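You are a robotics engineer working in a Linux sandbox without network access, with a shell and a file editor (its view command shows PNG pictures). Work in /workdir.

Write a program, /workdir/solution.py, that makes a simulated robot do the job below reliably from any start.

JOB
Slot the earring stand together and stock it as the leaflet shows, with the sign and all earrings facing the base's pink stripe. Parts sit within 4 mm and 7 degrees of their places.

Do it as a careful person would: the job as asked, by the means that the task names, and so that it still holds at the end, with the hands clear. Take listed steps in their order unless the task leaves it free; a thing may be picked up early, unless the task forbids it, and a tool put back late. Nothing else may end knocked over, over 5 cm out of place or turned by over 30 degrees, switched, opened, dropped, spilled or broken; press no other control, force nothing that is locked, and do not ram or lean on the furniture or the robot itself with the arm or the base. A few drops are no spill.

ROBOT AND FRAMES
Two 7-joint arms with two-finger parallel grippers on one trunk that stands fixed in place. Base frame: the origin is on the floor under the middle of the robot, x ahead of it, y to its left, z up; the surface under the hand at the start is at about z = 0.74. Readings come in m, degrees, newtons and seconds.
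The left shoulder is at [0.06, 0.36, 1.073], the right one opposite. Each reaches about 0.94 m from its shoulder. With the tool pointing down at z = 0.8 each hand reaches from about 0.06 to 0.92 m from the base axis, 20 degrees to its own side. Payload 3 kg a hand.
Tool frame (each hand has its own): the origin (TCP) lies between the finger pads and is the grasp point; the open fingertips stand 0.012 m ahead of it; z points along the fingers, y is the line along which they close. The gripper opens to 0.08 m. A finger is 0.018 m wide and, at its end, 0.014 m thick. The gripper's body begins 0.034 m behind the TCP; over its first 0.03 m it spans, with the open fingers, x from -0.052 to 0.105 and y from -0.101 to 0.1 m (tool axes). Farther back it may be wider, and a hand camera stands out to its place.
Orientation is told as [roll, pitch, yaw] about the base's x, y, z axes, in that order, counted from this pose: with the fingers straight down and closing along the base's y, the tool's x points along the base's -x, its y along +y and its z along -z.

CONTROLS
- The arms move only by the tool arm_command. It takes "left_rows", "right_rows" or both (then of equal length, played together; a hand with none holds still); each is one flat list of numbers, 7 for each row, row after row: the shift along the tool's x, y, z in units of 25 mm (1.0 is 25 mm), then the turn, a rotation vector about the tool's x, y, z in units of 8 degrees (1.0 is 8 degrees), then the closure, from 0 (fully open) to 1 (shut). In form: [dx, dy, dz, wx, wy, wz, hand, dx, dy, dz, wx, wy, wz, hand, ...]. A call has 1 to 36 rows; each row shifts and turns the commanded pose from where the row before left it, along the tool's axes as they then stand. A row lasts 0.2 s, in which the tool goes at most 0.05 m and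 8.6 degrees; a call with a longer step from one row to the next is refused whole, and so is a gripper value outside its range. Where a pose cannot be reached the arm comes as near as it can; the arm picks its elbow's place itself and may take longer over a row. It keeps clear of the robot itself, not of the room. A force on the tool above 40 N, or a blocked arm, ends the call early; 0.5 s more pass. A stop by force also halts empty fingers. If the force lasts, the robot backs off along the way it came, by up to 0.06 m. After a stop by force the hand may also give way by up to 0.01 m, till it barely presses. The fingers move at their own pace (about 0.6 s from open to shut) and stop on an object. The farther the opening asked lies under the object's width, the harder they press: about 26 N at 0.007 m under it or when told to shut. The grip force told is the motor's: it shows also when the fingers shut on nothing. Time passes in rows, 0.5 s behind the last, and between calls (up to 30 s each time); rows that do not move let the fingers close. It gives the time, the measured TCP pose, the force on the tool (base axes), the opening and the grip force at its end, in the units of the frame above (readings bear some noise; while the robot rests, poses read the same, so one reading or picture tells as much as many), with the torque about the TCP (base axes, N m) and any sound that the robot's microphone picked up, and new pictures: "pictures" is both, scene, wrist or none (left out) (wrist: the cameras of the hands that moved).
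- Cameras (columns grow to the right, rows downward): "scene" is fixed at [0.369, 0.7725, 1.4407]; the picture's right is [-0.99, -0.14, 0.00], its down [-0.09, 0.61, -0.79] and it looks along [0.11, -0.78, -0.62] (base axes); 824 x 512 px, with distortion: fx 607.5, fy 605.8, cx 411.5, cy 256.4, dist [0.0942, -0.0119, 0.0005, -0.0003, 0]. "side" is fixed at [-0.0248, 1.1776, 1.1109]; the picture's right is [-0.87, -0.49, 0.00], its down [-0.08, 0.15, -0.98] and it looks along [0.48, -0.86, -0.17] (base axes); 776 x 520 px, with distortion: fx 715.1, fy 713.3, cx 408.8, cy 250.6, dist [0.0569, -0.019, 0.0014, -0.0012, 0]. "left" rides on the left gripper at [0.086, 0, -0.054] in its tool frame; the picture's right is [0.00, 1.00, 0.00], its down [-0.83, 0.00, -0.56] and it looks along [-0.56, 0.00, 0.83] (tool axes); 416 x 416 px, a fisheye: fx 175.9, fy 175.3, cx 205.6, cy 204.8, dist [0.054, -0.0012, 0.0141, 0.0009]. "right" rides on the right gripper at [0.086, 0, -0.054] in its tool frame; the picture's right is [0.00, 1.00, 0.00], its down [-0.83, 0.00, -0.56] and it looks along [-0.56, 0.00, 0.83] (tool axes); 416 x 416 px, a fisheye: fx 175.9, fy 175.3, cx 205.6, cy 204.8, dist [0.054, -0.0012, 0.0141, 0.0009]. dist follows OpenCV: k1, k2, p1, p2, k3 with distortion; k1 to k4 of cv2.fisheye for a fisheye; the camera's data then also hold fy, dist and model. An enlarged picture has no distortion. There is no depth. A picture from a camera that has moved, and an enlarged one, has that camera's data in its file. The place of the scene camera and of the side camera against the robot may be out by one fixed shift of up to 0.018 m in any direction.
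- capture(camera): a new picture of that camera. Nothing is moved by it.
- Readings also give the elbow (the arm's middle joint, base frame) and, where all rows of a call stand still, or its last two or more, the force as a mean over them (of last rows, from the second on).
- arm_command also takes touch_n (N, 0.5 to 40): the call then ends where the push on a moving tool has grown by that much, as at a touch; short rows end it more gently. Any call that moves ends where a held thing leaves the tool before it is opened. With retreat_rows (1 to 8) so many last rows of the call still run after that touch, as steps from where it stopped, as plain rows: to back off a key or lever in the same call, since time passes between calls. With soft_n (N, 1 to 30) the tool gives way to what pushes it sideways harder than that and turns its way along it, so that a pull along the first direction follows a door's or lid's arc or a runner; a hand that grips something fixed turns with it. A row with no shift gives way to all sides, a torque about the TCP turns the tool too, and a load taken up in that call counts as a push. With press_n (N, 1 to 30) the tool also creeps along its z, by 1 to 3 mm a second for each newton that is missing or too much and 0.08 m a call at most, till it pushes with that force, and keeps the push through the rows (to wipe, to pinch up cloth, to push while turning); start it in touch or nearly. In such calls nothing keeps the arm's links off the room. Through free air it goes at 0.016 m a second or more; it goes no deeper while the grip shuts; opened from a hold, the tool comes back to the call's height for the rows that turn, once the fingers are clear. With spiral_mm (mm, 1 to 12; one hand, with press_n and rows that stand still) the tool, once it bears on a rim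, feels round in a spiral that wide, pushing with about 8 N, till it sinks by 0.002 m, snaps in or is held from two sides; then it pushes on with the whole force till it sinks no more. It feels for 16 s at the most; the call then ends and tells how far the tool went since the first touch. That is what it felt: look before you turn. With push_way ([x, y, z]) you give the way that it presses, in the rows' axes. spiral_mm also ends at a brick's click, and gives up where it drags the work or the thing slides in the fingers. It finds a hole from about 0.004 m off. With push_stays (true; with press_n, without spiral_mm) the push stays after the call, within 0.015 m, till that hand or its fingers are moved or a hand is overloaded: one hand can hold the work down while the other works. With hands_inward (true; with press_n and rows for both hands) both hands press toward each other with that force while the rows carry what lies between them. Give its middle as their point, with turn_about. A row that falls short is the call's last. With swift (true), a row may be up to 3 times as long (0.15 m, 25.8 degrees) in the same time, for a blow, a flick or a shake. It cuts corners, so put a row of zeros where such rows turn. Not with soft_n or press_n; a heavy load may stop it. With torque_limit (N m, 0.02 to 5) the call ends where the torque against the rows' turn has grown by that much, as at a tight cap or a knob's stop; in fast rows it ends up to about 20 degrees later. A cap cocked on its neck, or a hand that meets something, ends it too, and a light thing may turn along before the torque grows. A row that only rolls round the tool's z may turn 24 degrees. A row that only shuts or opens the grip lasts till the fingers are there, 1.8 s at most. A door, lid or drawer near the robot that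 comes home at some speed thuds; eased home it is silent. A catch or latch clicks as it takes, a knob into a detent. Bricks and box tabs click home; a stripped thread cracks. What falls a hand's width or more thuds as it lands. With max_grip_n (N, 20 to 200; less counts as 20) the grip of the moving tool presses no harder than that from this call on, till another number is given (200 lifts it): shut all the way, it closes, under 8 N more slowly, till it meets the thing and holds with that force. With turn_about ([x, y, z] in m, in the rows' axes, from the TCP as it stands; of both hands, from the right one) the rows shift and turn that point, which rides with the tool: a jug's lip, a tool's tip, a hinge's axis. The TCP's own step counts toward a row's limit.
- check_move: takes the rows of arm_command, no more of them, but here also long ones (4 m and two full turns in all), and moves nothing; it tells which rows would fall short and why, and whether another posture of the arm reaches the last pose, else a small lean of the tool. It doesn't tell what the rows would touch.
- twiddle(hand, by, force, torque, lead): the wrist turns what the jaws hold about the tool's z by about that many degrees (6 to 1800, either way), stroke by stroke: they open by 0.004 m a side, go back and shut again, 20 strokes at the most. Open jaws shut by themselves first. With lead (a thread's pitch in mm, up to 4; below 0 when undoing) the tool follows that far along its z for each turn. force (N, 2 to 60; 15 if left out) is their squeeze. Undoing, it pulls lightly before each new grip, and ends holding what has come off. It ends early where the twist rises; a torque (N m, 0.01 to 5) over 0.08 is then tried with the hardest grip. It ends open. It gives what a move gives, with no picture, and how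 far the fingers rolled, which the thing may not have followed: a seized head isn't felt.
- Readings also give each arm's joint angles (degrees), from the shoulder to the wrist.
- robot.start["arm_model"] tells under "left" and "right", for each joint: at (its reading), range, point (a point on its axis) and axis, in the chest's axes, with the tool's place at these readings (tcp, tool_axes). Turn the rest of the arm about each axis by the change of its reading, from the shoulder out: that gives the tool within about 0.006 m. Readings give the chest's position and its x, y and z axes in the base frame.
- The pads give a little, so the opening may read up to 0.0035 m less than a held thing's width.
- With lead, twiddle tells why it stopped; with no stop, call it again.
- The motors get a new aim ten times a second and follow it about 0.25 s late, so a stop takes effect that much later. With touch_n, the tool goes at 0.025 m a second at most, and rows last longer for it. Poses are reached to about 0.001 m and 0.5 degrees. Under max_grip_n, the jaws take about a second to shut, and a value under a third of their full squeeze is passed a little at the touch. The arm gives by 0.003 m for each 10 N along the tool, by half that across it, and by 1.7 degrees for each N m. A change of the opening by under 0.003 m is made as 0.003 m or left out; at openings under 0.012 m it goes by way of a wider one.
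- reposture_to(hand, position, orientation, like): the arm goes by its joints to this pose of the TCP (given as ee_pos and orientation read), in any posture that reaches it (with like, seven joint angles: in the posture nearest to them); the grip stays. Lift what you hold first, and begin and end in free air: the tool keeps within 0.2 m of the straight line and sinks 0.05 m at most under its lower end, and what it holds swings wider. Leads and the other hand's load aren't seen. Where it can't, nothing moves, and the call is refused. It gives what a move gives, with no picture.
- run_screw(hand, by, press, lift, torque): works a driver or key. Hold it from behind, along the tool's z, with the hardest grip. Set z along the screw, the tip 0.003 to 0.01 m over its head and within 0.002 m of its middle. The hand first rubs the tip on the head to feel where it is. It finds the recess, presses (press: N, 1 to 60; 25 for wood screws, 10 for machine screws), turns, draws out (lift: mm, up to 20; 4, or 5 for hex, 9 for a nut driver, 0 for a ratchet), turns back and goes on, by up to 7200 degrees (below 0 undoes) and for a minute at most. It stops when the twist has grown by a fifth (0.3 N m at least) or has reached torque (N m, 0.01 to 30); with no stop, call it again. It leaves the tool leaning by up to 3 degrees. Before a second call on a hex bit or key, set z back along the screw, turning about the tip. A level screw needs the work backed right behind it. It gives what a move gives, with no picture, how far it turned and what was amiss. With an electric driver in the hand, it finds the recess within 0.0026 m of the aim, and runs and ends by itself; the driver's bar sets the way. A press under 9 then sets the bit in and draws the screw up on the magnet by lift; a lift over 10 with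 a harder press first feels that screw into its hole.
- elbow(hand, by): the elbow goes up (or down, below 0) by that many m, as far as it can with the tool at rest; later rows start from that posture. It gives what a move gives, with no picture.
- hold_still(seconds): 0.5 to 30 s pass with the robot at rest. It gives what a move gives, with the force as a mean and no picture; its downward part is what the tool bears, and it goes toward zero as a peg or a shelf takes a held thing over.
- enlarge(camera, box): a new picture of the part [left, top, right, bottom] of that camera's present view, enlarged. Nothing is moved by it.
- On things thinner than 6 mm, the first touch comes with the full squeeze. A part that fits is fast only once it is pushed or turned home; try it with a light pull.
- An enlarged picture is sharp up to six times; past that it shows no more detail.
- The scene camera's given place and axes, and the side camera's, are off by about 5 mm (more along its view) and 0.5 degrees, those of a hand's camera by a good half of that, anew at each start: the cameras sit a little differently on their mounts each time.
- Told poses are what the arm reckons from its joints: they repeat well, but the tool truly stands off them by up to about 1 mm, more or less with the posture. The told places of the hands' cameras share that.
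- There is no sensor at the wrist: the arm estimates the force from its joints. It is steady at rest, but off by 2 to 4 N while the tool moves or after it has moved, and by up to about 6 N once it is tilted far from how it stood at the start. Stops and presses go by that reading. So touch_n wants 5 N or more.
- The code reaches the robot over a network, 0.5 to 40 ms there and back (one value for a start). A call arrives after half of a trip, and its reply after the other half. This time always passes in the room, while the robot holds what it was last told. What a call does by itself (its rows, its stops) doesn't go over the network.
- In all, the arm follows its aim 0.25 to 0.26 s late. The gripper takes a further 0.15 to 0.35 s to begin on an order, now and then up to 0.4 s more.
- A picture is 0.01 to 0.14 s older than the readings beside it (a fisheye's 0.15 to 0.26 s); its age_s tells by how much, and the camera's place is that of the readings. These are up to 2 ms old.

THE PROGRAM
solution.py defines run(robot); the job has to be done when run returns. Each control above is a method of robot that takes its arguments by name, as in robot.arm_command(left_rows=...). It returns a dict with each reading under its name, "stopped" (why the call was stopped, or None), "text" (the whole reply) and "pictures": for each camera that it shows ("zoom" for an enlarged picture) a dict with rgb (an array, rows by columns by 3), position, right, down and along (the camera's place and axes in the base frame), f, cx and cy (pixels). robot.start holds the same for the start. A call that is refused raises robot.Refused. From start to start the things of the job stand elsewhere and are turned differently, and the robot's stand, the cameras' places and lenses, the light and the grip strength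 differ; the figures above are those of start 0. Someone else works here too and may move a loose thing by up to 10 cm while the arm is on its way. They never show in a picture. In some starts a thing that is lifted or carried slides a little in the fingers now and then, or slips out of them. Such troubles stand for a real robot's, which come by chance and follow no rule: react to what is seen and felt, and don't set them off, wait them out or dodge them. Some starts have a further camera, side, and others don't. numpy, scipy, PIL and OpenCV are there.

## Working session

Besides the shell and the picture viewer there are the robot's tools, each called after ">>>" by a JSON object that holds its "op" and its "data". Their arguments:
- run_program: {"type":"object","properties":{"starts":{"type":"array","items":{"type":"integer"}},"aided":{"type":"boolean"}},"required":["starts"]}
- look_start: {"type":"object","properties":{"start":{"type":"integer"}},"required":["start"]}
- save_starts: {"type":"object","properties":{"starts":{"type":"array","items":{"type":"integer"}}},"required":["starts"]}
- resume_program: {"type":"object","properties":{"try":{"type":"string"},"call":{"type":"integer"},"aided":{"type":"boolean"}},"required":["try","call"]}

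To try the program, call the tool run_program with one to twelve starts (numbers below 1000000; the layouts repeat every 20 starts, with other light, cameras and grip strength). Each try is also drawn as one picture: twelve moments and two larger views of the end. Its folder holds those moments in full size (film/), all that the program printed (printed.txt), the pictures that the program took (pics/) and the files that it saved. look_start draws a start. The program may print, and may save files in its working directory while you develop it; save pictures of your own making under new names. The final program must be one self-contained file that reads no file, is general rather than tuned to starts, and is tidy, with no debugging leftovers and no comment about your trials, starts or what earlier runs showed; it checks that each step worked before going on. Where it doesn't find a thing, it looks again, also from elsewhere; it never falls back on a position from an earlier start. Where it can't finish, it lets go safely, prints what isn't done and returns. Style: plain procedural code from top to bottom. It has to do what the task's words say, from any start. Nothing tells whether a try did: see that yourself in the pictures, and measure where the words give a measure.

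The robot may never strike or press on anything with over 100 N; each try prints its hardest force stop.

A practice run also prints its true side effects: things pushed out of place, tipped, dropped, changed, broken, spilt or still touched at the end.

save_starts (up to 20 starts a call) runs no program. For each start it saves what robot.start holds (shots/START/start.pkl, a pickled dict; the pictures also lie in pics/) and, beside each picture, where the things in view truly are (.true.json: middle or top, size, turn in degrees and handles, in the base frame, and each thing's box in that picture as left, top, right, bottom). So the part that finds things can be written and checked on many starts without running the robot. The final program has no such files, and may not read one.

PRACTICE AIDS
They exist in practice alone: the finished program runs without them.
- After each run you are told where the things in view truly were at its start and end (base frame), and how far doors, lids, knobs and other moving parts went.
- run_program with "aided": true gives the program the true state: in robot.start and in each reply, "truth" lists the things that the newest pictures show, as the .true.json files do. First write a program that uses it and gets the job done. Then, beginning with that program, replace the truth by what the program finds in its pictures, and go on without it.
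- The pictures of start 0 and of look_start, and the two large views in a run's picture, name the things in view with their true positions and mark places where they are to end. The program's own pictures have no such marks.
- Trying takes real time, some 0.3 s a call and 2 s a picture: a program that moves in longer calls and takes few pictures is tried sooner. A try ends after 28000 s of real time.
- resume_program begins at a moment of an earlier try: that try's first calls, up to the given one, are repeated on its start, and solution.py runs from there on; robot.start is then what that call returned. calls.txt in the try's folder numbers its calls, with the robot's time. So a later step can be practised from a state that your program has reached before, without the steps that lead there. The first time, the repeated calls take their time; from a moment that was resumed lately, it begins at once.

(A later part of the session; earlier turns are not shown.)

>>> {"op": "run_program", "data": {"starts": [22,33,39,24,31,27], "aided": true}}

```text
start 22: the program ran to its end; ended at 787 s after 617 calls; force stops 0; side effects: none; picture: runs/015_start22/film.png
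truly, at the start (base frame, m): stand base middle [0.402, -0.028, 0.75], turned -75.0 degrees; stepped side middle [0.464, -0.391, 0.839], turned -81.0 degrees; stepped side middle [0.473, -0.441, 0.839], turned -81.0 degrees; teal display card middle [0.38, -0.241, 0.777], turned -81.0 degrees; purple display card middle [0.39, -0.295, 0.777], turned -81.0 degrees; yellow display card middle [0.399, -0.35, 0.777], turned -81.0 degrees; yellow display card middle [0.43, -0.233, 0.777], turned -81.0 degrees; teal display card middle [0.439, -0.287, 0.777], turned -81.0 degrees; purple display card middle [0.448, -0.341, 0.777], turned -81.0 degrees; purple display card middle [0.479, -0.225, 0.777], turned -81.0 degrees; yellow display card middle [0.488, -0.279, 0.777], turned -81.0 degrees; teal display card middle [0.497, -0.333, 0.777], turned -81.0 degrees; card rail middle [0.353, 0.261, 0.761], turned -82.0 degrees; card rail middle [0.407, 0.269, 0.761], turned -82.0 degrees; card rail middle [0.464, 0.251, 0.761], turned 99.0 degrees; header sign middle [0.516, 0.284, 0.77], turned -82.0 degrees
truly, at the end (base frame, m): stand base middle [0.402, -0.028, 0.75], turned -75.0 degrees; stepped side middle [0.389, 0.057, 0.841], turned -74.0 degrees; stepped side middle [0.434, -0.107, 0.841], turned -74.0 degrees; teal display card middle [0.398, -0.028, 0.849], turned -75.0 degrees; purple display card middle [0.441, -0.016, 0.884], turned -75.0 degrees; yellow display card middle [0.357, -0.041, 0.814], turned -75.0 degrees; yellow display card middle [0.343, 0.009, 0.814], turned -75.0 degrees; teal display card middle [0.385, 0.021, 0.849], turned -75.0 degrees; purple display card middle [0.428, 0.033, 0.884], turned -75.0 degrees; purple display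 card middle [0.456, -0.067, 0.884], turned -75.0 degrees; yellow display card middle [0.372, -0.09, 0.814], turned -75.0 degrees; teal display card middle [0.412, -0.079, 0.849], turned -75.0 degrees; card rail middle [0.441, -0.017, 0.857], turned -75.0 degrees; card rail middle [0.358, -0.04, 0.787], turned -75.0 degrees; card rail middle [0.4, -0.028, 0.822], turned 105.0 degrees; header sign middle [0.472, -0.009, 0.931], turned -75.0 degrees
again: a rail was not found

start 33: the program ran to its end; ended at 708 s after 520 calls; force stops 0; side effects: none; picture: runs/015_start33/film.png
truly, at the start (base frame, m): stand base middle [0.514, -0.08, 0.75], turned -4.0 degrees; stepped side middle [0.589, -0.437, 0.839], turned -90.0 degrees; stepped side middle [0.589, -0.487, 0.839], turned -90.0 degrees; teal display card middle [0.531, -0.275, 0.777], turned -90.0 degrees; purple display card middle [0.531, -0.33, 0.777], turned -90.0 degrees; yellow display card middle [0.531, -0.385, 0.777], turned -90.0 degrees; yellow display card middle [0.581, -0.275, 0.777], turned -90.0 degrees; teal display card middle [0.581, -0.33, 0.777], turned -90.0 degrees; purple display card middle [0.581, -0.385, 0.777], turned -90.0 degrees; purple display card middle [0.631, -0.275, 0.777], turned -90.0 degrees; yellow display card middle [0.631, -0.33, 0.777], turned -90.0 degrees; teal display card middle [0.631, -0.385, 0.777], turned -90.0 degrees; card rail middle [0.471, 0.154, 0.759], turned 111.0 degrees; card rail middle [0.553, 0.216, 0.761], turned -79.0 degrees; card rail middle [0.627, 0.208, 0.761], turned -74.0 degrees; header sign middle [0.662, 0.236, 0.77], turned -79.0 degrees
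truly, at the end (base frame, m): stand base middle [0.514, -0.08, 0.75], turned -4.0 degrees; stepped side middle [0.43, -0.065, 0.841], turned -3.0 degrees; stepped side middle [0.6, -0.076, 0.841], turned -4.0 degrees; teal display card middle [0.514, -0.081, 0.849], turned -4.0 degrees; purple display card middle [0.517, -0.038, 0.884], turned -4.0 degrees; yellow display card middle [0.511, -0.127, 0.814], turned -4.0 degrees; yellow display card middle [0.46, -0.123, 0.814], turned -4.0 degrees; teal display card middle [0.462, -0.08, 0.849], turned -4.0 degrees; purple display card middle [0.465, -0.036, 0.884], turned -4.0 degrees; purple display card middle [0.569, -0.041, 0.884], turned -4.0 degrees; yellow display card middle [0.564, -0.127, 0.814], turned -4.0 degrees; teal display card middle [0.566, -0.085, 0.849], turned -4.0 degrees; card rail middle [0.514, -0.082, 0.822], turned 176.0 degrees; card rail middle [0.512, -0.125, 0.787], turned -4.0 degrees; card rail middle [0.517, -0.039, 0.857], turned -4.0 degrees; header sign middle [0.519, -0.008, 0.931], turned -4.0 degrees
TROUBLE the rail slipped out of the fingers

start 39: the program ran to its end; ended at 735 s after 555 calls; force stops 0; side effects: none; picture: runs/015_start39/film.png
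truly, at the start (base frame, m): stand base middle [0.602, -0.033, 0.75], turned -168.0 degrees; stepped side middle [0.66, -0.39, 0.839], turned -72.0 degrees; stepped side middle [0.676, -0.438, 0.839], turned -72.0 degrees; teal display card middle [0.555, -0.254, 0.777], turned -72.0 degrees; purple display card middle [0.572, -0.306, 0.777], turned -72.0 degrees; yellow display card middle [0.589, -0.359, 0.777], turned -72.0 degrees; yellow display card middle [0.603, -0.239, 0.777], turned -72.0 degrees; teal display card middle [0.62, -0.291, 0.777], turned -72.0 degrees; purple display card middle [0.637, -0.343, 0.777], turned -72.0 degrees; purple display card middle [0.651, -0.223, 0.777], turned -72.0 degrees; yellow display card middle [0.667, -0.276, 0.777], turned -72.0 degrees; teal display card middle [0.684, -0.328, 0.777], turned -72.0 degrees; card rail middle [0.542, 0.253, 0.761], turned -93.0 degrees; card rail middle [0.597, 0.251, 0.761], turned -93.0 degrees; card rail middle [0.671, 0.323, 0.761], turned 90.0 degrees; header sign middle [0.707, 0.246, 0.77], turned -93.0 degrees
truly, at the end (base frame, m): stand base middle [0.602, -0.033, 0.75], turned -168.0 degrees; stepped side middle [0.687, -0.025, 0.841], turned -168.0 degrees; stepped side middle [0.521, -0.059, 0.841], turned -168.0 degrees; teal display card middle [0.602, -0.029, 0.849], turned -168.0 degrees; purple display card middle [0.611, -0.073, 0.884], turned -168.0 degrees; yellow display card middle [0.592, 0.014, 0.814], turned -168.0 degrees; yellow display card middle [0.643, 0.024, 0.814], turned -168.0 degrees; teal display card middle [0.653, -0.018, 0.849], turned -168.0 degrees; purple display card middle [0.662, -0.063, 0.884], turned -168.0 degrees; purple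 display card middle [0.56, -0.083, 0.884], turned -168.0 degrees; yellow display card middle [0.541, 0.001, 0.814], turned -168.0 degrees; teal display card middle [0.55, -0.039, 0.849], turned -168.0 degrees; card rail middle [0.602, -0.031, 0.822], turned -168.0 degrees; card rail middle [0.592, 0.012, 0.787], turned -168.0 degrees; card rail middle [0.611, -0.072, 0.857], turned -168.0 degrees; header sign middle [0.617, -0.103, 0.931], turned -168.0 degrees
again: the sign tray was not found
TROUBLE the fingers met something

start 24: the program ran to its end; ended at 156 s after 98 calls; force stops 0; side effects: none; picture: runs/015_start24/film.png
truly, at the start (base frame, m): stand base middle [0.59, -0.049, 0.75], turned 168.0 degrees; stepped side middle [0.639, -0.387, 0.839], turned -90.0 degrees; stepped side middle [0.639, -0.437, 0.839], turned -90.0 degrees; teal display card middle [0.581, -0.225, 0.777], turned -90.0 degrees; purple display card middle [0.581, -0.28, 0.777], turned -90.0 degrees; yellow display card middle [0.581, -0.335, 0.777], turned -90.0 degrees; yellow display card middle [0.631, -0.225, 0.777], turned -90.0 degrees; teal display card middle [0.631, -0.28, 0.777], turned -90.0 degrees; purple display card middle [0.631, -0.335, 0.777], turned -90.0 degrees; purple display card middle [0.681, -0.225, 0.777], turned -90.0 degrees; yellow display card middle [0.681, -0.28, 0.777], turned -90.0 degrees; teal display card middle [0.681, -0.335, 0.777], turned -90.0 degrees; card rail middle [0.523, 0.229, 0.761], turned -97.0 degrees; card rail middle [0.576, 0.189, 0.761], turned 79.0 degrees; card rail middle [0.632, 0.216, 0.761], turned -97.0 degrees; header sign middle [0.687, 0.209, 0.77], turned -97.0 degrees
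truly, at the end (base frame, m): stand base middle [0.59, -0.049, 0.75], turned 168.0 degrees; stepped side middle [0.639, -0.387, 0.839], turned -90.0 degrees; stepped side middle [0.639, -0.437, 0.839], turned -90.0 degrees; teal display card middle [0.581, -0.225, 0.777], turned -90.0 degrees; purple display card middle [0.581, -0.28, 0.777], turned -90.0 degrees; yellow display card middle [0.581, -0.335, 0.777], turned -90.0 degrees; yellow display card middle [0.631, -0.225, 0.777], turned -90.0 degrees; teal display card middle [0.631, -0.28, 0.777], turned -90.0 degrees; purple display card middle [0.631, -0.335, 0.777], turned -90.0 degrees; purple display card middle [0.681, -0.225, 0.777], turned -90.0 degrees; yellow display card middle [0.681, -0.28, 0.777], turned -90.0 degrees; teal display card middle [0.681, -0.335, 0.777], turned -90.0 degrees; card rail middle [0.523, 0.229, 0.761], turned -97.0 degrees; card rail middle [0.576, 0.189, 0.761], turned 79.0 degrees; card rail middle [0.632, 0.216, 0.761], turned -97.0 degrees; header sign middle [0.687, 0.209, 0.77], turned -97.0 degrees
again: the base is not where it was
again: the base is not where it was
Stopped, because the base is not where it was. Not done: a side, a side, a rail, a rail, a rail, the sign, a purple card, a purple card, a purple card, a teal card, a teal card, a teal card, a yellow card, a yellow card, a yellow card.

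start 31: the program crashed; ended at 84 s after 49 calls; force stops 0; side effects: none; picture: runs/015_start31/film.png
truly, at the start (base frame, m): stand base middle [0.486, 0.058, 0.75], turned 96.0 degrees; stepped side middle [0.521, -0.286, 0.839], turned -94.0 degrees; stepped side middle [0.517, -0.336, 0.839], turned -94.0 degrees; teal display card middle [0.474, -0.12, 0.777], turned -94.0 degrees; purple display card middle [0.47, -0.175, 0.777], turned -94.0 degrees; yellow display card middle [0.467, -0.23, 0.777], turned -94.0 degrees; yellow display card middle [0.524, -0.124, 0.777], turned -94.0 degrees; teal display card middle [0.52, -0.179, 0.777], turned -94.0 degrees; purple display card middle [0.516, -0.234, 0.777], turned -94.0 degrees; purple display card middle [0.574, -0.127, 0.777], turned -94.0 degrees; yellow display card middle [0.57, -0.182, 0.777], turned -94.0 degrees; teal display card middle [0.566, -0.237, 0.777], turned -94.0 degrees; card rail middle [0.36, 0.376, 0.759], turned 68.0 degrees; card rail middle [0.458, 0.331, 0.761], turned -87.0 degrees; card rail middle [0.501, 0.369, 0.761], turned 89.0 degrees; header sign middle [0.568, 0.336, 0.77], turned -87.0 degrees
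truly, at the end (base frame, m): stand base middle [0.486, 0.058, 0.75], turned 96.0 degrees; stepped side middle [0.521, -0.286, 0.839], turned -94.0 degrees; stepped side middle [0.517, -0.336, 0.839], turned -94.0 degrees; teal display card middle [0.474, -0.12, 0.777], turned -94.0 degrees; purple display card middle [0.47, -0.175, 0.777], turned -94.0 degrees; yellow display card middle [0.467, -0.23, 0.777], turned -94.0 degrees; yellow display card middle [0.524, -0.124, 0.777], turned -94.0 degrees; teal display card middle [0.52, -0.179, 0.777], turned -94.0 degrees; purple display card middle [0.516, -0.234, 0.777], turned -94.0 degrees; purple display card middle [0.574, -0.127, 0.777], turned -94.0 degrees; yellow display card middle [0.57, -0.182, 0.777], turned -94.0 degrees; teal display card middle [0.566, -0.237, 0.777], turned -94.0 degrees; card rail middle [0.36, 0.376, 0.759], turned 68.0 degrees; card rail middle [0.458, 0.331, 0.761], turned -87.0 degrees; card rail middle [0.501, 0.369, 0.761], turned 89.0 degrees; header sign middle [0.568, 0.336, 0.77], turned -87.0 degrees
again: the arm was stopped
again: the arm was stopped
Stopped, because the arm was stopped. Not done: a side, a side, a rail, a rail, a rail, the sign, a purple card, a purple card, a purple card, a teal card, a teal card, a teal card, a yellow card, a yellow card, a yellow card.
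Traceback (most recent call last):
  File "solution.py", line 1155, in run
    overlook((250, 480))
    ~~~~~~~~^^^^^^^^^^^^
  File "solution.py", line 633, in overlook
    go(hand, watching((vantage[0], vantage[1] * OUTWARD[hand], TABLE), 0, 375, 0, pitch))
    ~~^^^^^^^^^^^^^^^^^^^^^^^^^^^^^^^^^^^^^^^^^^^^^^^^^^^^^^^^^^^^^^^^^^^^^^^^^^^^^^^^^^^
  File "solution.py", line 522, in go
    drive(hand, (rise if index == 0 else []) + list(leg) + (fall if leg is legs[-1] else []))
    ~~~~~^^^^^^^^^^^^^^^^^^^^^^^^^^^^^^^^^^^^^^^^^^^^^^^^^^^^^^^^^^^^^^^^^^^^^^^^^^^^^^^^^^^^
  File "solution.py", line 412, in drive
    raise Trouble('the arm was stopped')
<run_path>.Trouble: the arm was stopped

start 27: the program ran to its end; ended at 368 s after 272 calls; force stops 0; side effects: none; picture: runs/015_start27/film.png
truly, at the start (base frame, m): stand base middle [0.415, 0.006, 0.75], turned -92.0 degrees; stepped side middle [0.439, -0.337, 0.839], turned -90.0 degrees; stepped side middle [0.439, -0.387, 0.839], turned -90.0 degrees; teal display card middle [0.381, -0.175, 0.777], turned -90.0 degrees; purple display card middle [0.381, -0.23, 0.777], turned -90.0 degrees; yellow display card middle [0.381, -0.285, 0.777], turned -90.0 degrees; yellow display card middle [0.431, -0.175, 0.777], turned -90.0 degrees; teal display card middle [0.431, -0.23, 0.777], turned -90.0 degrees; purple display card middle [0.431, -0.285, 0.777], turned -90.0 degrees; purple display card middle [0.481, -0.175, 0.777], turned -90.0 degrees; yellow display card middle [0.481, -0.23, 0.777], turned -90.0 degrees; teal display card middle [0.481, -0.285, 0.777], turned -90.0 degrees; card rail middle [0.313, 0.245, 0.757], turned 88.0 degrees; card rail middle [0.406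, 0.291, 0.761], turned -85.0 degrees; card rail middle [0.461, 0.296, 0.761], turned -85.0 degrees; header sign middle [0.515, 0.301, 0.77], turned -85.0 degrees
truly, at the end (base frame, m): stand base middle [0.415, 0.006, 0.75], turned -92.0 degrees; stepped side middle [0.427, 0.091, 0.841], turned -92.0 degrees; stepped side middle [0.42, -0.079, 0.841], turned -92.0 degrees; teal display card middle [0.381, -0.175, 0.777], turned -90.0 degrees; purple display card middle [0.381, -0.23, 0.777], turned -90.0 degrees; yellow display card middle [0.381, -0.285, 0.777], turned -90.0 degrees; yellow display card middle [0.431, -0.175, 0.777], turned -90.0 degrees; teal display card middle [0.431, -0.23, 0.777], turned -90.0 degrees; purple display card middle [0.431, -0.285, 0.777], turned -90.0 degrees; purple display card middle [0.481, -0.175, 0.777], turned -90.0 degrees; yellow display card middle [0.481, -0.23, 0.777], turned -90.0 degrees; teal display card middle [0.481, -0.285, 0.777], turned -90.0 degrees; card rail middle [0.313, 0.245, 0.757], turned 88.0 degrees; card rail middle [0.368, 0.008, 0.787], turned -92.0 degrees; card rail middle [0.412, 0.006, 0.822], turned -92.0 degrees; header sign middle [0.515, 0.301, 0.77], turned -85.0 degrees
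again: a rail was not found
TROUBLE the hand fell short of its goal
TROUBLE the hand fell short of its goal
TROUBLE the hand fell short of its goal
TROUBLE the hand fell short of its goal
Stopped, because the hand fell short of its goal. Not done: a rail, the sign, a purple card, a purple card, a purple card, a teal card, a teal card, a teal card, a yellow card, a yellow card, a yellow card.
```

```bash
cd /workdir && for s in 24 31 27; do echo "== $s"; grep -v "rail?\|recognise\|leaflet\|SAVE" runs/015_start$s/debug.txt | grep -B2 "again\|TROUBLE" | cut -c1-200 | head -14; done; grep -c ELBOW runs/015*/debug.txt; grep -h "WIDE" runs/015*/debug.txt | sort -k5 | awk 'NR%12==0' | cut -c1-120 | head -20; grep -h ELBOW runs/015_start33/debug.txt | head -12
```

```text
== 24
  6 cal 0.93 [3.34 6.11 7.1  0.29 0.15 0.01]
  7 cal 0.44 [-8.68 -5.04  6.16  0.27 -0.    0.04]
again: the base is not where it was
--
  14 cal 0.92 [ 3.24  6.2   6.91  0.26  0.14 -0.  ]
  15 cal 0.48 [-8.78 -5.08  6.58  0.22 -0.02  0.07]
again: the base is not where it was
== 31
WIDE right [-0.085, -0.4639, 1.3458] [ 401.14 -286.54 1077.03    9.1   -16.85   55.62]
STOP right stopped in row 4 (right hand): the arm was blocked; the commanded pose is now the measured [ 401.14 -286.54 1077.03    9.1   -16.85   55.62] 29.7 80.0
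again: the arm was stopped
WIDE right [-0.055, -0.4741, 1.357] [ 427.71 -318.58 1086.25   17.13  -21.82   76.14]
STOP right stopped in row 8 (right hand): the arm was blocked (forearm on something outside); the com [ 427.71 -318.58 1086.25   17.13  -21.82   76.14] 54.2 80.0
again: the arm was stopped
== 27
[-0.21  0.05 -0.34 -0.03  0.22  0.92]
  13 refine 0.52 [-0.42 -0.85 -1.77 -0.13  0.01  0.13]
again: a rail was not found
--
PLAN left rail 1.62 [-25.   0.   3.   0.  -0.   0.] 279.4
ELBOW left [-159.1  120.1 1043.7] [-0.1591, 0.1189, 1.044] [ 0.   0.1 -0.  -0.  -0.  -0. ] 0.7999999999999545
TROUBLE the hand fell short of its goal
--
ELBOW right [ -35.  -492.9 1356.1] [-0.036, -0.415, 1.3801] [ 0.03 -0.    0.45 -0.05  0.1   0.09] 1.3000000000000114
ELBOW left [-166.9  129.  1029. ] [-0.1669, 0.1289, 1.029] [-0.19 -0.29 -0.22  0.   -0.1  -0.1 ] 1.1000000000000227
TROUBLE the hand fell short of its goal
--
ELBOW right [ -36.  -483.7 1359. ] [-0.0341, -0.386, 1.3849] [-0.89  0.3   0.06 -0.   -0.    0.  ] 1.3999999999999773
ELBOW left [-169.   131.2 1030. ] [-0.17, 0.1309, 1.0358] [-0.26 -0.34 -0.23 -0.    0.   -0.  ] 0.9000000000000341
runs/015_start22/debug.txt:26
runs/015_start24/debug.txt:9
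runs/015_start27/debug.txt:27
runs/015_start31/debug.txt:4
runs/015_start33/debug.txt:21
runs/015_start39/debug.txt:22
WIDE right [-0.0309, -0.537, 1.3321] [ 429.42 -319.37 1090.98   23.62  -24.01   87.44]
WIDE right [-0.0329, -0.5099, 1.3478] [ 429.63 -318.1  1090.75   23.2   -23.6    88.53]
WIDE right [-0.036, -0.484, 1.359] [ 430.19 -319.4  1090.75   23.59  -23.74   87.7 ]
WIDE right [0.03, -0.4671, 1.3799] [ 448.3  -330.28  973.64   -5.16   -4.68   87.91]
ELBOW right [-173.3 -387.4 1300. ] [-0.1591, -0.4192, 1.3081] [ 0.02 -0.3  -0.36 -0.1   0.2  -0.  ] 1.0
ELBOW right [ -86.1 -469.  1344.1] [-0.094, -0.4369, 1.35] [ 0.28 -0.07  0.23  0.08  0.1   0.29] 1.0
ELBOW right [ -32.8 -509.8 1347.8] [-0.0348, -0.3971, 1.3828] [-0.54 -0.41 -0.15  0.1   0.1   0.17] 1.5
ELBOW left [-115.7  299.2 1340.9] [-0.1151, 0.3208, 1.3462] [ 0.03 -0.    0.1   0.03 -0.1   0.1 ] 1.0
ELBOW left [-118.1  264.1 1329.3] [-0.0799, 0.399, 1.365] [-0.1 -0.1 -0.4  0.  -0.   0.2] 1.5
ELBOW right [-118.  -270.1 1331. ] [-0.1, -0.3471, 1.358] [-0.4 -0.2  0.7  0.1  0.1 -0.3] 1.2000000000000028
ELBOW right [-183.2 -354.3 1292.1] [-0.1632, -0.409, 1.307] [-0.15 -0.2  -0.26 -0.    0.1   0.  ] 1.1000000000000085
ELBOW left [ -23.8  567.1 1311.1] [-0.0329, 0.374, 1.3858] [-0.25  0.2   0.37 -0.1   0.   -0.17] 1.9000000000000057
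ELBOW right [-113.  -316.  1347.1] [-0.1101, -0.3469, 1.3519] [ 0.02  0.07 -0.21  0.05  0.1  -0.19] 1.0
ELBOW right [-112.  -293.2 1343.2] [-0.1001, -0.344, 1.3571] [ 0.5 -0.1  0.3 -0.1  0.  -0.2] 1.1000000000000227
ELBOW right [ -35.9 -464.9 1367. ] [-0.0352, -0.399, 1.383] [0.29 0.1  0.3  0.1  0.   0.17] 1.1999999999999886
ELBOW left [ -36.   518.3 1341.9] [-0.0389, 0.424, 1.3772] [ 0.01  0.29  0.81  0.1   0.2  -0.17] 1.2999999999999545
```

```bash
cd /workdir && for s in 22 33 39; do echo "== $s"; grep "STOP\|TROUBLE\|again\|MISS\|SLID\|NOT" runs/015_start$s/debug.txt | cut -c1-170 | uniq -c; done; grep -B14 -m1 "again" runs/015_start22/debug.txt runs/015_start27/debug.txt -h | cut -c1-100; grep -B3 -m1 again runs/015_start39/debug.txt;  grep -B4 -m1 TROUBLE runs/015_start39/debug.txt
```

```text
== 22
      1 again: a rail was not found
      1 STOP right stopped in row 5 (right hand): the force on the tool changed by as much as was asked; the  [429.29 -18.99 917.46  -9.98 -12.74 104.93] 364.2 1.3
      1 MISS
      1 STOP right stopped in row 5 (right hand): the force on the tool changed by as much as was asked; the  [430.14 -18.28 918.08  -9.32 -11.5  105.05] 370.4 1.3
      1 MISS
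      2 SLID?
      1 STOP right stopped in row 4 (right hand): the force on the tool changed by as much as was asked; the  [386.35 -31.71 885.75 -12.32 -15.6  104.55] 501.6 1.1
      1 MISS
      2 SLID?
      1 STOP right stopped in row 3 (right hand): the force on the tool changed by as much as was asked; the  [384.26 -29.2  885.98 -11.96 -15.27 104.38] 530.7 1.1
      1 MISS
      3 SLID?
      1 STOP right stopped in row 4 (right hand): the force on the tool changed by as much as was asked; the  [371.01  18.27 882.21 -12.84 -16.06 104.41] 613.7 1.3
      1 MISS
      2 SLID?
      1 STOP right stopped in row 5 (right hand): the force on the tool changed by as much as was asked; the  [348.1  -42.3  850.34  -8.15 -10.05 104.65] 709.6 1.3
== 33
      1 SLID?
      1 STOP left stopped in row 5 (left hand): the held thing left the tool; the commanded pose is now the  [476.42 130.67 893.14  18.51 -18.17 -66.99] 210.4 0.0
      1 TROUBLE the rail slipped out of the fingers
      1 STOP left stopped in row 13 (left hand): the force on the tool changed by as much as was asked; the  [519.71  -7.19 948.39  -0.11  -0.2   -4.1 ] 325.1 4.0
      3 SLID?
== 39
      1 again: the sign tray was not found
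      2 SLID?
      1 STOP left stopped in row 9 (left hand): the force on the tool changed by as much as was asked; the c [598.69 261.48 769.85   4.51  -3.11 -92.68] 256.6 35.0
      1 TROUBLE the fingers met something
      1 MISS
      1 SLID?
ELBOW right [-109.7 -306.2 1347.1] [-0.0919, -0.3659, 1.362] [-0.5 -0.2  0.5  0.1  0.1 -0.2] 1.09999
  12 refine 0.59 [ 0.99  1.69 -0.   -0.19  0.07  0.26]
[-0.26 -0.11 -0.35 -0.13  0.37  0.85]
  13 refine 0.68 [-2.96 -0.12  0.16  0.08  0.02 -0.01]
  14 rail? 1.00 0.84 [407.37 269.14 768.75 -82.06]
  15 rail? 1.00 0.74 [464.38 250.78 769.03 -81.54]
  16 rail? 1.00 0.73 [464.15 250.72 769.44 -81.59]
  17 rail? 0.99 0.68 [409.85 273.06 762.01 -82.89]
  18 rail? 0.70 0.76 [353.55 262.49 766.12 -82.31]
  19 rail? 0.69 0.71 [354.18 264.96 762.77 -82.44]
  20 rail? 0.84 0.28 [461.22 249.82 772.12 -75.74]
  21 rail? 0.36 0.33 [397.59 272.72 767.19 -74.61]
  22 rail? 0.33 0.35 [378.83 275.9  766.33 -81.98]
  23 rail? 0.27 0.36 [434.34 282.38 765.53 -81.32]
again: a rail was not found
--
ELBOW right [  -6.2 -285.9 1384. ] [0.0399, -0.349, 1.3993] [-0.15  0.16  0.3  -0.   -0.   -0.  ] 1.
  12 refine 0.55 [-2.92 -1.88 -0.43 -0.25  0.04 -0.44]
[-0.21  0.05 -0.34 -0.03  0.22  0.92]
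  13 refine 0.52 [-0.42 -0.85 -1.77 -0.13  0.01  0.13]
  14 rail? 0.97 0.8 [410.55 297.04 757.93 -85.76]
  15 rail? 1.00 0.78 [462.23 295.68 766.83 -84.99]
  16 rail? 1.00 0.77 [462.26 295.71 766.86 -84.93]
  17 rail? 0.97 0.77 [410.53 296.99 757.97 -85.72]
  18 rail? 1.00 0.75 [462.18 295.66 767.   -84.9 ]
  19 rail? 0.97 0.64 [409.57 292.5  761.15 -83.89]
  20 rail? 0.99 0.61 [466.67 297.6  759.24 -82.76]
  21 rail? 0.71 0.72 [311.66 244.44 763.82 -91.94]
  22 rail? 0.67 0.29 [314.24 295.86 761.68 -92.51]
  23 rail? 0.28 0.35 [437.02 297.22 760.99 -85.09]
again: a rail was not found
  12 refine 0.55 [-1.63  1.22  1.21 -0.1  -0.01  0.01]
[-0.28 -0.05 -0.35 -0.01  0.3   0.94]
  13 refine 0.36 [ 4.35  1.32 -0.58 -0.13  0.17 -0.46]
again: the sign tray was not found
WIDE right [-0.0341, -0.4599, 1.3689] [ 431.52 -318.14 1091.25   23.41  -23.17   88.02]
ELBOW right [ -34.1 -459.8 1368.9] [-0.0321, -0.397, 1.3841] [-0.36 -0.4  -0.03  0.1  -0.    0.17] 1.200000000000017
  59 take 0.64 [-0.01 -3.86  4.15  1.81  0.12 -0.46]
STOP left stopped in row 9 (left hand): the force on the tool changed by as much as was asked; the c [598.69 261.48 769.85   4.51  -3.11 -92.68] 256.6 35.0
TROUBLE the fingers met something
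```

```bash
cd /workdir && wc -l src/*.py my/dev.py && cat src/a_base.py src/b_fit.py src/b_search.py
```

```text
  161 src/a_base.py
  141 src/b_fit.py
   58 src/b_search.py
  215 src/c_move.py
  235 src/d_find.py
  338 src/e_work.py
   63 my/dev.py
 1211 total
"""Slot the earring stand together and stock it in the order of its leaflet.

Lengths are in mm and angles in degrees; a pose is a 4 x 4 matrix in the robot's base frame.
The stand's frame lies in the middle of the base's top, with y pointing away from the pink stripe.
"""
import cv2
import numpy as np
from scipy.ndimage import gaussian_filter1d
from scipy.optimize import least_squares
from scipy.spatial.transform import Rotation

inv = np.linalg.inv
norm = np.linalg.norm
state = {}


class Trouble(Exception):
    """A step did not work out."""


# ---------------------------------------------------------------- poses

def frame(x=0.0, y=0.0, z=0.0, rx=0.0, ry=0.0, rz=0.0):
    """The pose with this shift and rotation vector."""
    pose = np.eye(4)
    pose[:3, :3] = Rotation.from_rotvec([rx, ry, rz], degrees=True).as_matrix()
    pose[:3, 3] = x, y, z
    return pose


def six(pose):
    """The shift and rotation vector of a pose."""
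    return np.r_[pose[:3, 3], Rotation.from_matrix(pose[:3, :3]).as_rotvec(degrees=True)]


def apply(pose, points):
    return np.asarray(points, float) @ pose[:3, :3].T + pose[:3, 3]


def wrap(angle):
    return (angle + 180) % 360 - 180


def yaw_of(pose):
    """The turn of a pose about the vertical, read from its y axis."""
    return np.degrees(np.arctan2(-pose[0, 1], pose[1, 1]))


def lean_of(pose):
    return np.degrees(np.arccos(np.clip(pose[2, 2], -1, 1)))


def raised(pose, height):
    return frame(z=height) @ pose


def blend(first, last, share):
    return first @ frame(*six(inv(first) @ last) * share)


DOWN = frame(ry=180)


# ---------------------------------------------------------------- shapes of the parts and of the hand

def ring(points):
    return [(points[i - 1], points[i]) for i in range(len(points))]


def oblong(x0, x1, y0, y1, z):
    return ring([(x0, y0, z), (x1, y0, z), (x1, y1, z), (x0, y1, z)])


def block_edges(x0, x1, y0, y1, z0, z1):
    uprights = [((x, y, z0), (x, y, z1)) for x in (x0, x1) for y in (y0, y1)]
    return oblong(x0, x1, y0, y1, z1) + oblong(x0, x1, y0, y1, z0) + uprights


def plate_edges(outline, thickness, axis):
    """The edges of a plate that is cut to an outline and is thin along the given axis."""
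    faces = [[np.insert(np.array(p, float), axis, way * thickness / 2) for p in outline] for way in (-1, 1)]
    return ring(faces[0]) + ring(faces[1]) + list(zip(*faces))


def shape(edges, blocks, step):
    """Points along the edges, with their directions, and the blocks (x0, x1, y0, y1, z0, z1) that fill the shape."""
    points, ways = [], []
    for a, b in np.array(edges, float):
        length = norm(b - a)
        count = max(3, int(length / step))
        points += [a + (b - a) * (k + 1) / (count + 1) for k in range(count)]
        ways += [(b - a) / length] * count
    return {'points': np.array(points), 'ways': np.array(ways), 'solids': [(np.eye(4), np.array(blocks, float))]}


def joined(parts):
    """One shape made of several (pose, shape)."""
    return {'points': np.concatenate([apply(pose, part['points']) for pose, part in parts]),
            'ways': np.concatenate([part['ways'] @ pose[:3, :3].T for pose, part in parts]),
            'solids': [solid for pose, part in parts for solid in solids_of(part, pose)]}


def solids_of(model, pose):
    return [(pose @ place, blocks) for place, blocks in model['solids']]


TABLE = 740.0
SIDE_X = 85.0
TIERS = ((-46.0, 20.0), (-2.0, 55.0), (40.0, 90.0))
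COLUMNS = (0.0, -52.0, 52.0)
POST_Y, POST_TOP = 72.0, 175.0

BASE = shape(
    oblong(-110, 110, -90, 90, 0) + oblong(-110, 110, -90, 90, -20) + oblong(-70, 70, -84, -72, 0.1)
    + oblong(-88.15, -81.85, -40.3, 40.3, -0.2) + oblong(81.85, 88.15, -40.3, 40.3, -0.2),
    [(-110, 110, -90, 90, -20, -0.3)], 6)

SIDE_OUTLINE = [(-66, 0), (-66, 20), (-52, 20), (-52, 32), (-40, 32), (-40, 20), (-22, 20), (-22, 55), (-8, 55),
                (-8, 67), (4, 67), (4, 55), (22, 55), (22, 90), (34, 90), (34, 102), (46, 102), (46, 90), (60, 90),
                (60, 175), (84, 175), (84, 0), (40, 0), (40, -12), (-40, -12), (-40, 0)]
SIDE = shape(
    plate_edges(SIDE_OUTLINE, 6, 0),
    [(-3, 3, -40, 40, -12, 1), (-3, 3, -66, 84, 0, 20), (-3, 3, -22, 84, 0, 55), (-3, 3, 22, 84, 0, 90),
     (-3, 3, 60, 84, 0, 175)] + [(-3, 3, y - 6, y + 6, z - 1, z + 12) for y, z in TIERS], 5)

RAIL = shape(
    block_edges(-105, 105, -13, 13, -15, 0)
    + [edge for x in (-SIDE_X, SIDE_X) for edge in oblong(x - 3.4, x + 3.4, -6.3, 6.3, -0.4)]
    + [((x - 22, y, -0.4), (x + 22, y, -0.4)) for x in COLUMNS for y in (-1.25, 1.25)],
    [(-105, 105, -13, 13, -15, -0.5)], 5)

SIGN_OUTLINE = [(100, 44), (100, 0), (88.5, 0), (88.5, 15), (81.5, 15), (81.5, 0),
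                (-81.5, 0), (-81.5, 15), (-88.5, 15), (-88.5, 0), (-100, 0), (-100, 44)]
SIGN = shape(
    [((a, y, b), (c, y, d)) for (a, b), (c, d) in ring(SIGN_OUTLINE)[1:] + [((-92, 52), (92, 52))] for y in (-2, 2)]
    + [((x, -2, 45), (x, 2, 45)) for x in (-100, 100)],
    [(-100, 100, -2, 2, 0, 44), (-92, 92, -2, 2, 0, 52)], 5)

CARD = shape(block_edges(-22, 22, -0.75, 0.75, 0, 58), [(-22, 22, -0.75, 0.75, 0, 58)], 3)

CARD_NESTS = [frame(x, y, -10) for y in (-50, 0, 50) for x in (-55, 0, 55)]
SIDE_NESTS = [frame(107), frame(157)]
CARD_TRAY = shape(oblong(-92, 179, -98, 91, 0), [(-92, 179, -98, 91, -18, -0.3)], 6)
KIT = joined([(np.eye(4), CARD_TRAY)] + [(nest, CARD) for nest in CARD_NESTS] + [(nest, SIDE) for nest in SIDE_NESTS])
SIGN_TRAY = shape(oblong(-120, 120, -194, 26, 10), [(-120, 120, -194, 26, -4, 9.7)], 6)
SIGN_KIT = joined([(np.eye(4), SIGN_TRAY), (np.eye(4), SIGN)])

LEAFLET = joined([(frame(rx=-30), shape(
    ring([(-210, 0, 4), (210, 0, 4), (210, 0, 306), (-210, 0, 306)])
    + [((-205, 1, z), (205, 1, z)) for z in range(20, 300, 15)], [(-210, 210, 0.5, 2, 4, 306)], 12))])

HAND_BODY = [(-26, 26, -88, 88, -110, -34), (-26, 26, -102, 102, -110, -44), (-57, -26, -17, 17, -88, -41),
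             (-48, 48, -48, 48, -220, -100)]
HAND_CAMERA = [(74, 112, -14, 14, -87, -45), (26, 80, -7, 7, -101, -66)]


def finger_blocks(gap):
    half = gap / 2
    return [(-9.5, 9.5, half, half + 14.5, -10, 12), (-9.5, 9.5, -half - 14.5, -half, -10, 12),
            (-11, 11, half + 4, half + 26, -34, -9), (-11, 11, -half - 26, -half - 4, -34, -9)]


# ---------------------------------------------------------------- fitting shapes to pictures

def pixels(picture, points):
    """Where points, given in the camera's axes, show in its picture."""
    x, y, z = points[..., 0], points[..., 1], points[..., 2]
    if picture.get('model') == 'fisheye':
        radius = np.maximum(np.hypot(x, y), 1e-9)
        angle = np.arctan2(radius, z)
        scale = angle * np.polyval(np.r_[picture['dist'][::-1], 1], angle ** 2) / radius
    else:
        scale = 1 / np.maximum(z, 1e-3)
    return np.stack([picture['cx'] + picture['f'] * scale * x,
                     picture['cy'] + picture.get('fy', picture['f']) * scale * y], -1)


def project(view, points):
    return pixels(view['picture'], apply(inv(view['place']), points))


def in_picture(view, spots, border=4):
    picture = view['picture']
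    height, width = picture['rgb'].shape[:2]
    inside = np.all((spots > border) & (spots < np.array([width, height]) - 1 - border), axis=-1)
    if picture.get('model') == 'fisheye':
        inside &= norm(spots - [picture['cx'], picture['cy']], axis=-1) < width / 2 - border - 4
    return inside


def hidden(eye, points, solids, grow):
    """Which points lie behind one of the solids (pose, blocks), each grown by so much."""
    behind = np.zeros(len(points), bool)
    for pose, blocks in solids:
        blocks = np.asarray(blocks, float)
        start = apply(inv(pose), eye)
        rays = (apply(inv(pose), points) - start)[:, None] + 1e-9
        low, high = (blocks[:, 0::2] - grow - start) / rays, (blocks[:, 1::2] + grow - start) / rays
        enter, leave = np.minimum(low, high).max(2), np.maximum(low, high).min(2)
        behind |= ((enter < leave) & (enter < 1) & (leave > 0)).any(1)
    return behind


def edge_candidates(picture, spots, normals, reach):
    """Offsets along the normals at which the picture has an edge, and how distinct each is (0 to 1)."""
    offsets = np.arange(-reach - 3, reach + 3.01, 0.5)
    along = normals[:, ::-1] * [-1, 1]
    image = picture['rgb'].astype(np.float32)
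    colour = 0
    for aside in (-1.0, 0.0, 1.0):
        at = ((spots + aside * along)[:, None] + offsets[:, None] * normals[:, None]).astype(np.float32)
        colour = colour + cv2.remap(image, at[..., 0], at[..., 1], cv2.INTER_CUBIC, borderMode=cv2.BORDER_REPLICATE)
    slope = norm(gaussian_filter1d(colour * 2 / 3, 1.5, axis=1, order=1), axis=2)[:, 5:-5]
    before, middle, after = slope[:, :-2], slope[:, 1:-1], slope[:, 2:]
    strength = np.where((middle > before) & (middle >= after), middle ** 2 / (middle ** 2 + 5.0 ** 2), 0)
    place = offsets[6:-6] + 0.25 * (before - after) / np.minimum(before - 2 * middle + after, -1e-6)
    best = np.argsort(-strength, axis=1)[:, :2 + int(reach // 5)]
    strength = np.take_along_axis(strength, best, 1)
    return np.where(strength > 0.1, np.take_along_axis(place, best, 1), 1e3), strength


def edge_evidence(view, model, pose, pivot, spread, solids):
    """For the model's edge points in sight: their pixels, normals, motion per unit of spread, and nearby edges."""
    points, ways = apply(pose, model['points']), model['ways'] @ pose[:3, :3].T
    eye = view['place'][:3, 3]
    spots = project(view, points)
    along = project(view, points + 0.01 * ways) - spots
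    seen = in_picture(view, spots) & (norm(np.cross(ways, points - eye), axis=1) > 0.25 * norm(points - eye, axis=1))
    seen &= ~hidden(eye, points, solids_of(model, pose), -0.03) & ~hidden(eye, points, view['solids'] + solids, 0)
    if not seen.any():
        return None
    points, spots = points[seen], spots[seen]
    normals = along[seen][:, ::-1] * [1, -1] / norm(along[seen], axis=1)[:, None]
    motion = np.stack([((project(view, apply(pivot @ frame(*step) @ inv(pivot), points)) - spots) * normals).sum(1)
                       for step in np.diag(spread) * 0.01], 1) * 100
    reach = int(np.clip(2.5 * np.percentile(norm(motion, axis=1), 90), 3, 40))
    offsets, strength = edge_candidates(view['picture'], spots, normals, reach)
    spare = ((0, 0), (0, 10 - offsets.shape[1]))
    return {'points': model['points'][seen], 'spots': spots, 'normals': normals, 'motion': motion,
            'offsets': np.pad(offsets, spare, constant_values=1e3), 'strength': np.pad(strength, spare)}


def matches(evidence, moves, tolerance):
    """For each trial move: each point's best edge offset, and how well it agrees."""
    miss = evidence['offsets'] - (moves @ evidence['motion'].T)[..., None].astype(np.float32)
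    agreement = evidence['strength'] * np.maximum(1 - (miss / tolerance) ** 2, 0) ** 2
    best = agreement.argmax(2)
    return evidence['offsets'][np.arange(best.shape[1]), best], agreement.max(2)


def fit(views, model, pose, spread, solids=(), pivot=None):
    """The pose at which the model's edges best match the views, and the share of them that match.

    spread holds the uncertainty of the given pose along and about the axes of the pivot (by default its own).
    """
    pivot = pose if pivot is None else pivot
    spread = np.asarray(spread, float)
    chance = np.random.default_rng(0)
    move, fitted = np.zeros(6), pose
    for stage in range(3):
        parts = [edge_evidence(view, model, fitted, pivot, spread, list(solids)) for view in views]
        if sum(len(part['spots']) for part in parts if part) < 3:
            return {'pose': pose, 'support': 0.0, 'marks': []}
        evidence = {key: np.concatenate([part[key] for part in parts if part]) for key in ('motion', 'offsets', 'strength')}
        used = (evidence['strength'] > 0).any(0)
        used[0] = True
        for key in ('offsets', 'strength'):
            evidence[key] = evidence[key][:, used].astype(np.float32)
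        motion = evidence['motion']
        if stage == 0:
            trials = chance.normal(size=(800, 6)) * chance.uniform(0.2, 1.3, (800, 1))
            coarse = np.clip(np.median(norm(motion, axis=1)) / 2, 3, 10)
            trials = trials[np.argsort(-matches(evidence, trials, coarse)[1].sum(1))[:40]]
            tolerances = np.geomspace(coarse, 1.5, 7)
        elif stage == 1:
            loose = np.linalg.cholesky(inv(motion.T @ motion / 25 ** 2 + np.eye(6)))
            trials = chance.normal(size=(40, 6)) @ loose.T
            tolerances = np.geomspace(4, 1.5, 6)
        else:
            trials, tolerances = np.zeros((0, 6)), [1.5, 1.2, 1.2]
        trials = np.r_[trials, np.zeros((1, 6))]
        for tolerance in tolerances:
            offsets, weights = matches(evidence, trials, tolerance)
            weighted = weights[:, None] * motion.T * (2 / tolerance) ** 2
            pull = weighted @ np.where(weights > 0, offsets, 0)[..., None] - move[:, None]
            trials = np.linalg.solve(weighted @ motion + np.eye(6), pull)[..., 0]
        offsets, weights = matches(evidence, trials, 1.5)
        best = np.argmax(weights.sum(1) - 0.5 * ((trials + move) ** 2).sum(1))
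        move = move + trials[best]
        fitted = pivot @ frame(*move * spread) @ inv(pivot) @ pose
    marks, first = [], 0
    for view, part in zip(views, parts):
        if part:
            rows = slice(first, first + len(part['spots']))
            good = weights[best, rows] > 0.3
            found = part['spots'] + offsets[best, rows, None] * part['normals']
            marks.append((view, part['points'][good], found[good], part['normals'][good]))
            first = rows.stop
    telling = motion[:, :3][:, spread[:3] > 0] ** 2 + 1e-9
    weakest = (weights[best] @ telling / telling.sum(0)).min()
    return {'pose': fitted, 'support': float(np.sqrt(weights[best].mean() * weakest)), 'marks': marks}

def edge_field(views, xs, ys, level):
    """The edges that the views show on a level plane, with their doubled direction in two channels."""
    grid = np.stack(np.meshgrid(xs, ys, [level]), -1)[:, :, 0]
    field, count = 0, 0
    for view in views:
        spots = project(view, grid).astype(np.float32)
        image = cv2.GaussianBlur(view['picture']['rgb'].astype(np.float32), (0, 0), 0.7)
        along_y, along_x = np.gradient(cv2.remap(image, spots[..., 0], spots[..., 1], cv2.INTER_LINEAR), axis=(0, 1))
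        slope, inside = ((along_x + 1j * along_y) ** 2).sum(2), in_picture(view, spots)
        field, count = field + inside * slope / (abs(slope) + 10 ** 2), count + inside
    field = field / np.maximum(count, 1)
    return cv2.GaussianBlur(np.dstack([field.real, field.imag]).astype(np.float32), (0, 0), 1)


def search(views, model, height, area, yaws, count):
    """The level poses at this height, in an area (x0, x1, y0, y1) and a range of yaws, that suit the views best."""
    cell = 2.5
    points, ways = model['points'], model['ways']
    used = (abs(ways[:, 2]) < 0.1) & ~hidden(np.array([0, -2000.0, 5000]), points, model['solids'], -0.03)
    points, ways = points[used], ways[used, 0] + 1j * ways[used, 1]
    half = int(norm(points[:, :2], axis=1).max() / cell) + 1
    xs, ys = (np.arange(low - half * cell, high + half * cell, cell) for low, high in np.reshape(area, (2, 2)))
    levels = np.round(points[:, 2] / 2) * 2
    fields = {level: edge_field(views, xs, ys, height + level) for level in set(levels) if (levels == level).mean() > 0.06}
    peaks = []
    for yaw in np.arange(*yaws, 2.5):
        turn, score = np.exp(1j * np.radians(yaw)), 0
        for level, field in fields.items():
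            spots = (points[:, 0] + 1j * points[:, 1])[levels == level] * turn / cell + half * (1 + 1j)
            stencil = np.zeros((2 * half + 1, 2 * half + 1), np.complex64)
            np.add.at(stencil, (np.round(spots.imag).astype(int), np.round(spots.real).astype(int)),
                      -(ways[levels == level] * turn) ** 2)
            score = score + cv2.matchTemplate(field, np.dstack([stencil.real, stencil.imag]), cv2.TM_CCORR)
        rows, columns = np.nonzero((score == cv2.dilate(score, np.ones((9, 9)))) & (score > 0.6 * score.max()))
        peaks += [(score[j, i], xs[i + half], ys[j + half], yaw) for j, i in zip(rows, columns)]
    best = []
    for score, x, y, yaw in sorted(peaks, reverse=True):
        if all(np.hypot(x - a, y - b) + 2 * abs(wrap(yaw - c)) > 20 for a, b, c in best):
            best.append((x, y, yaw))
            if len(best) == count:
                break
    return [frame(x, y, height, rz=yaw) for x, y, yaw in best]


def colours_at(views, points):
    """The colour of each point, as a mean over the views that show it."""
    total, count = 1e-3, 1e-3
    for view in views:
        spots = project(view, points.reshape(len(points), -1, 3)).astype(np.float32)
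        inside = in_picture(view, spots)[..., None]
        total = total + inside * cv2.remap(view['picture']['rgb'], spots[..., 0], spots[..., 1], cv2.INTER_LINEAR)
        count = count + inside
    return (total / count).reshape(points.shape)


def pinkness(views, points):
    red, green, blue = np.median(colours_at(views, points), axis=0)
    return min(red, blue) / green
```

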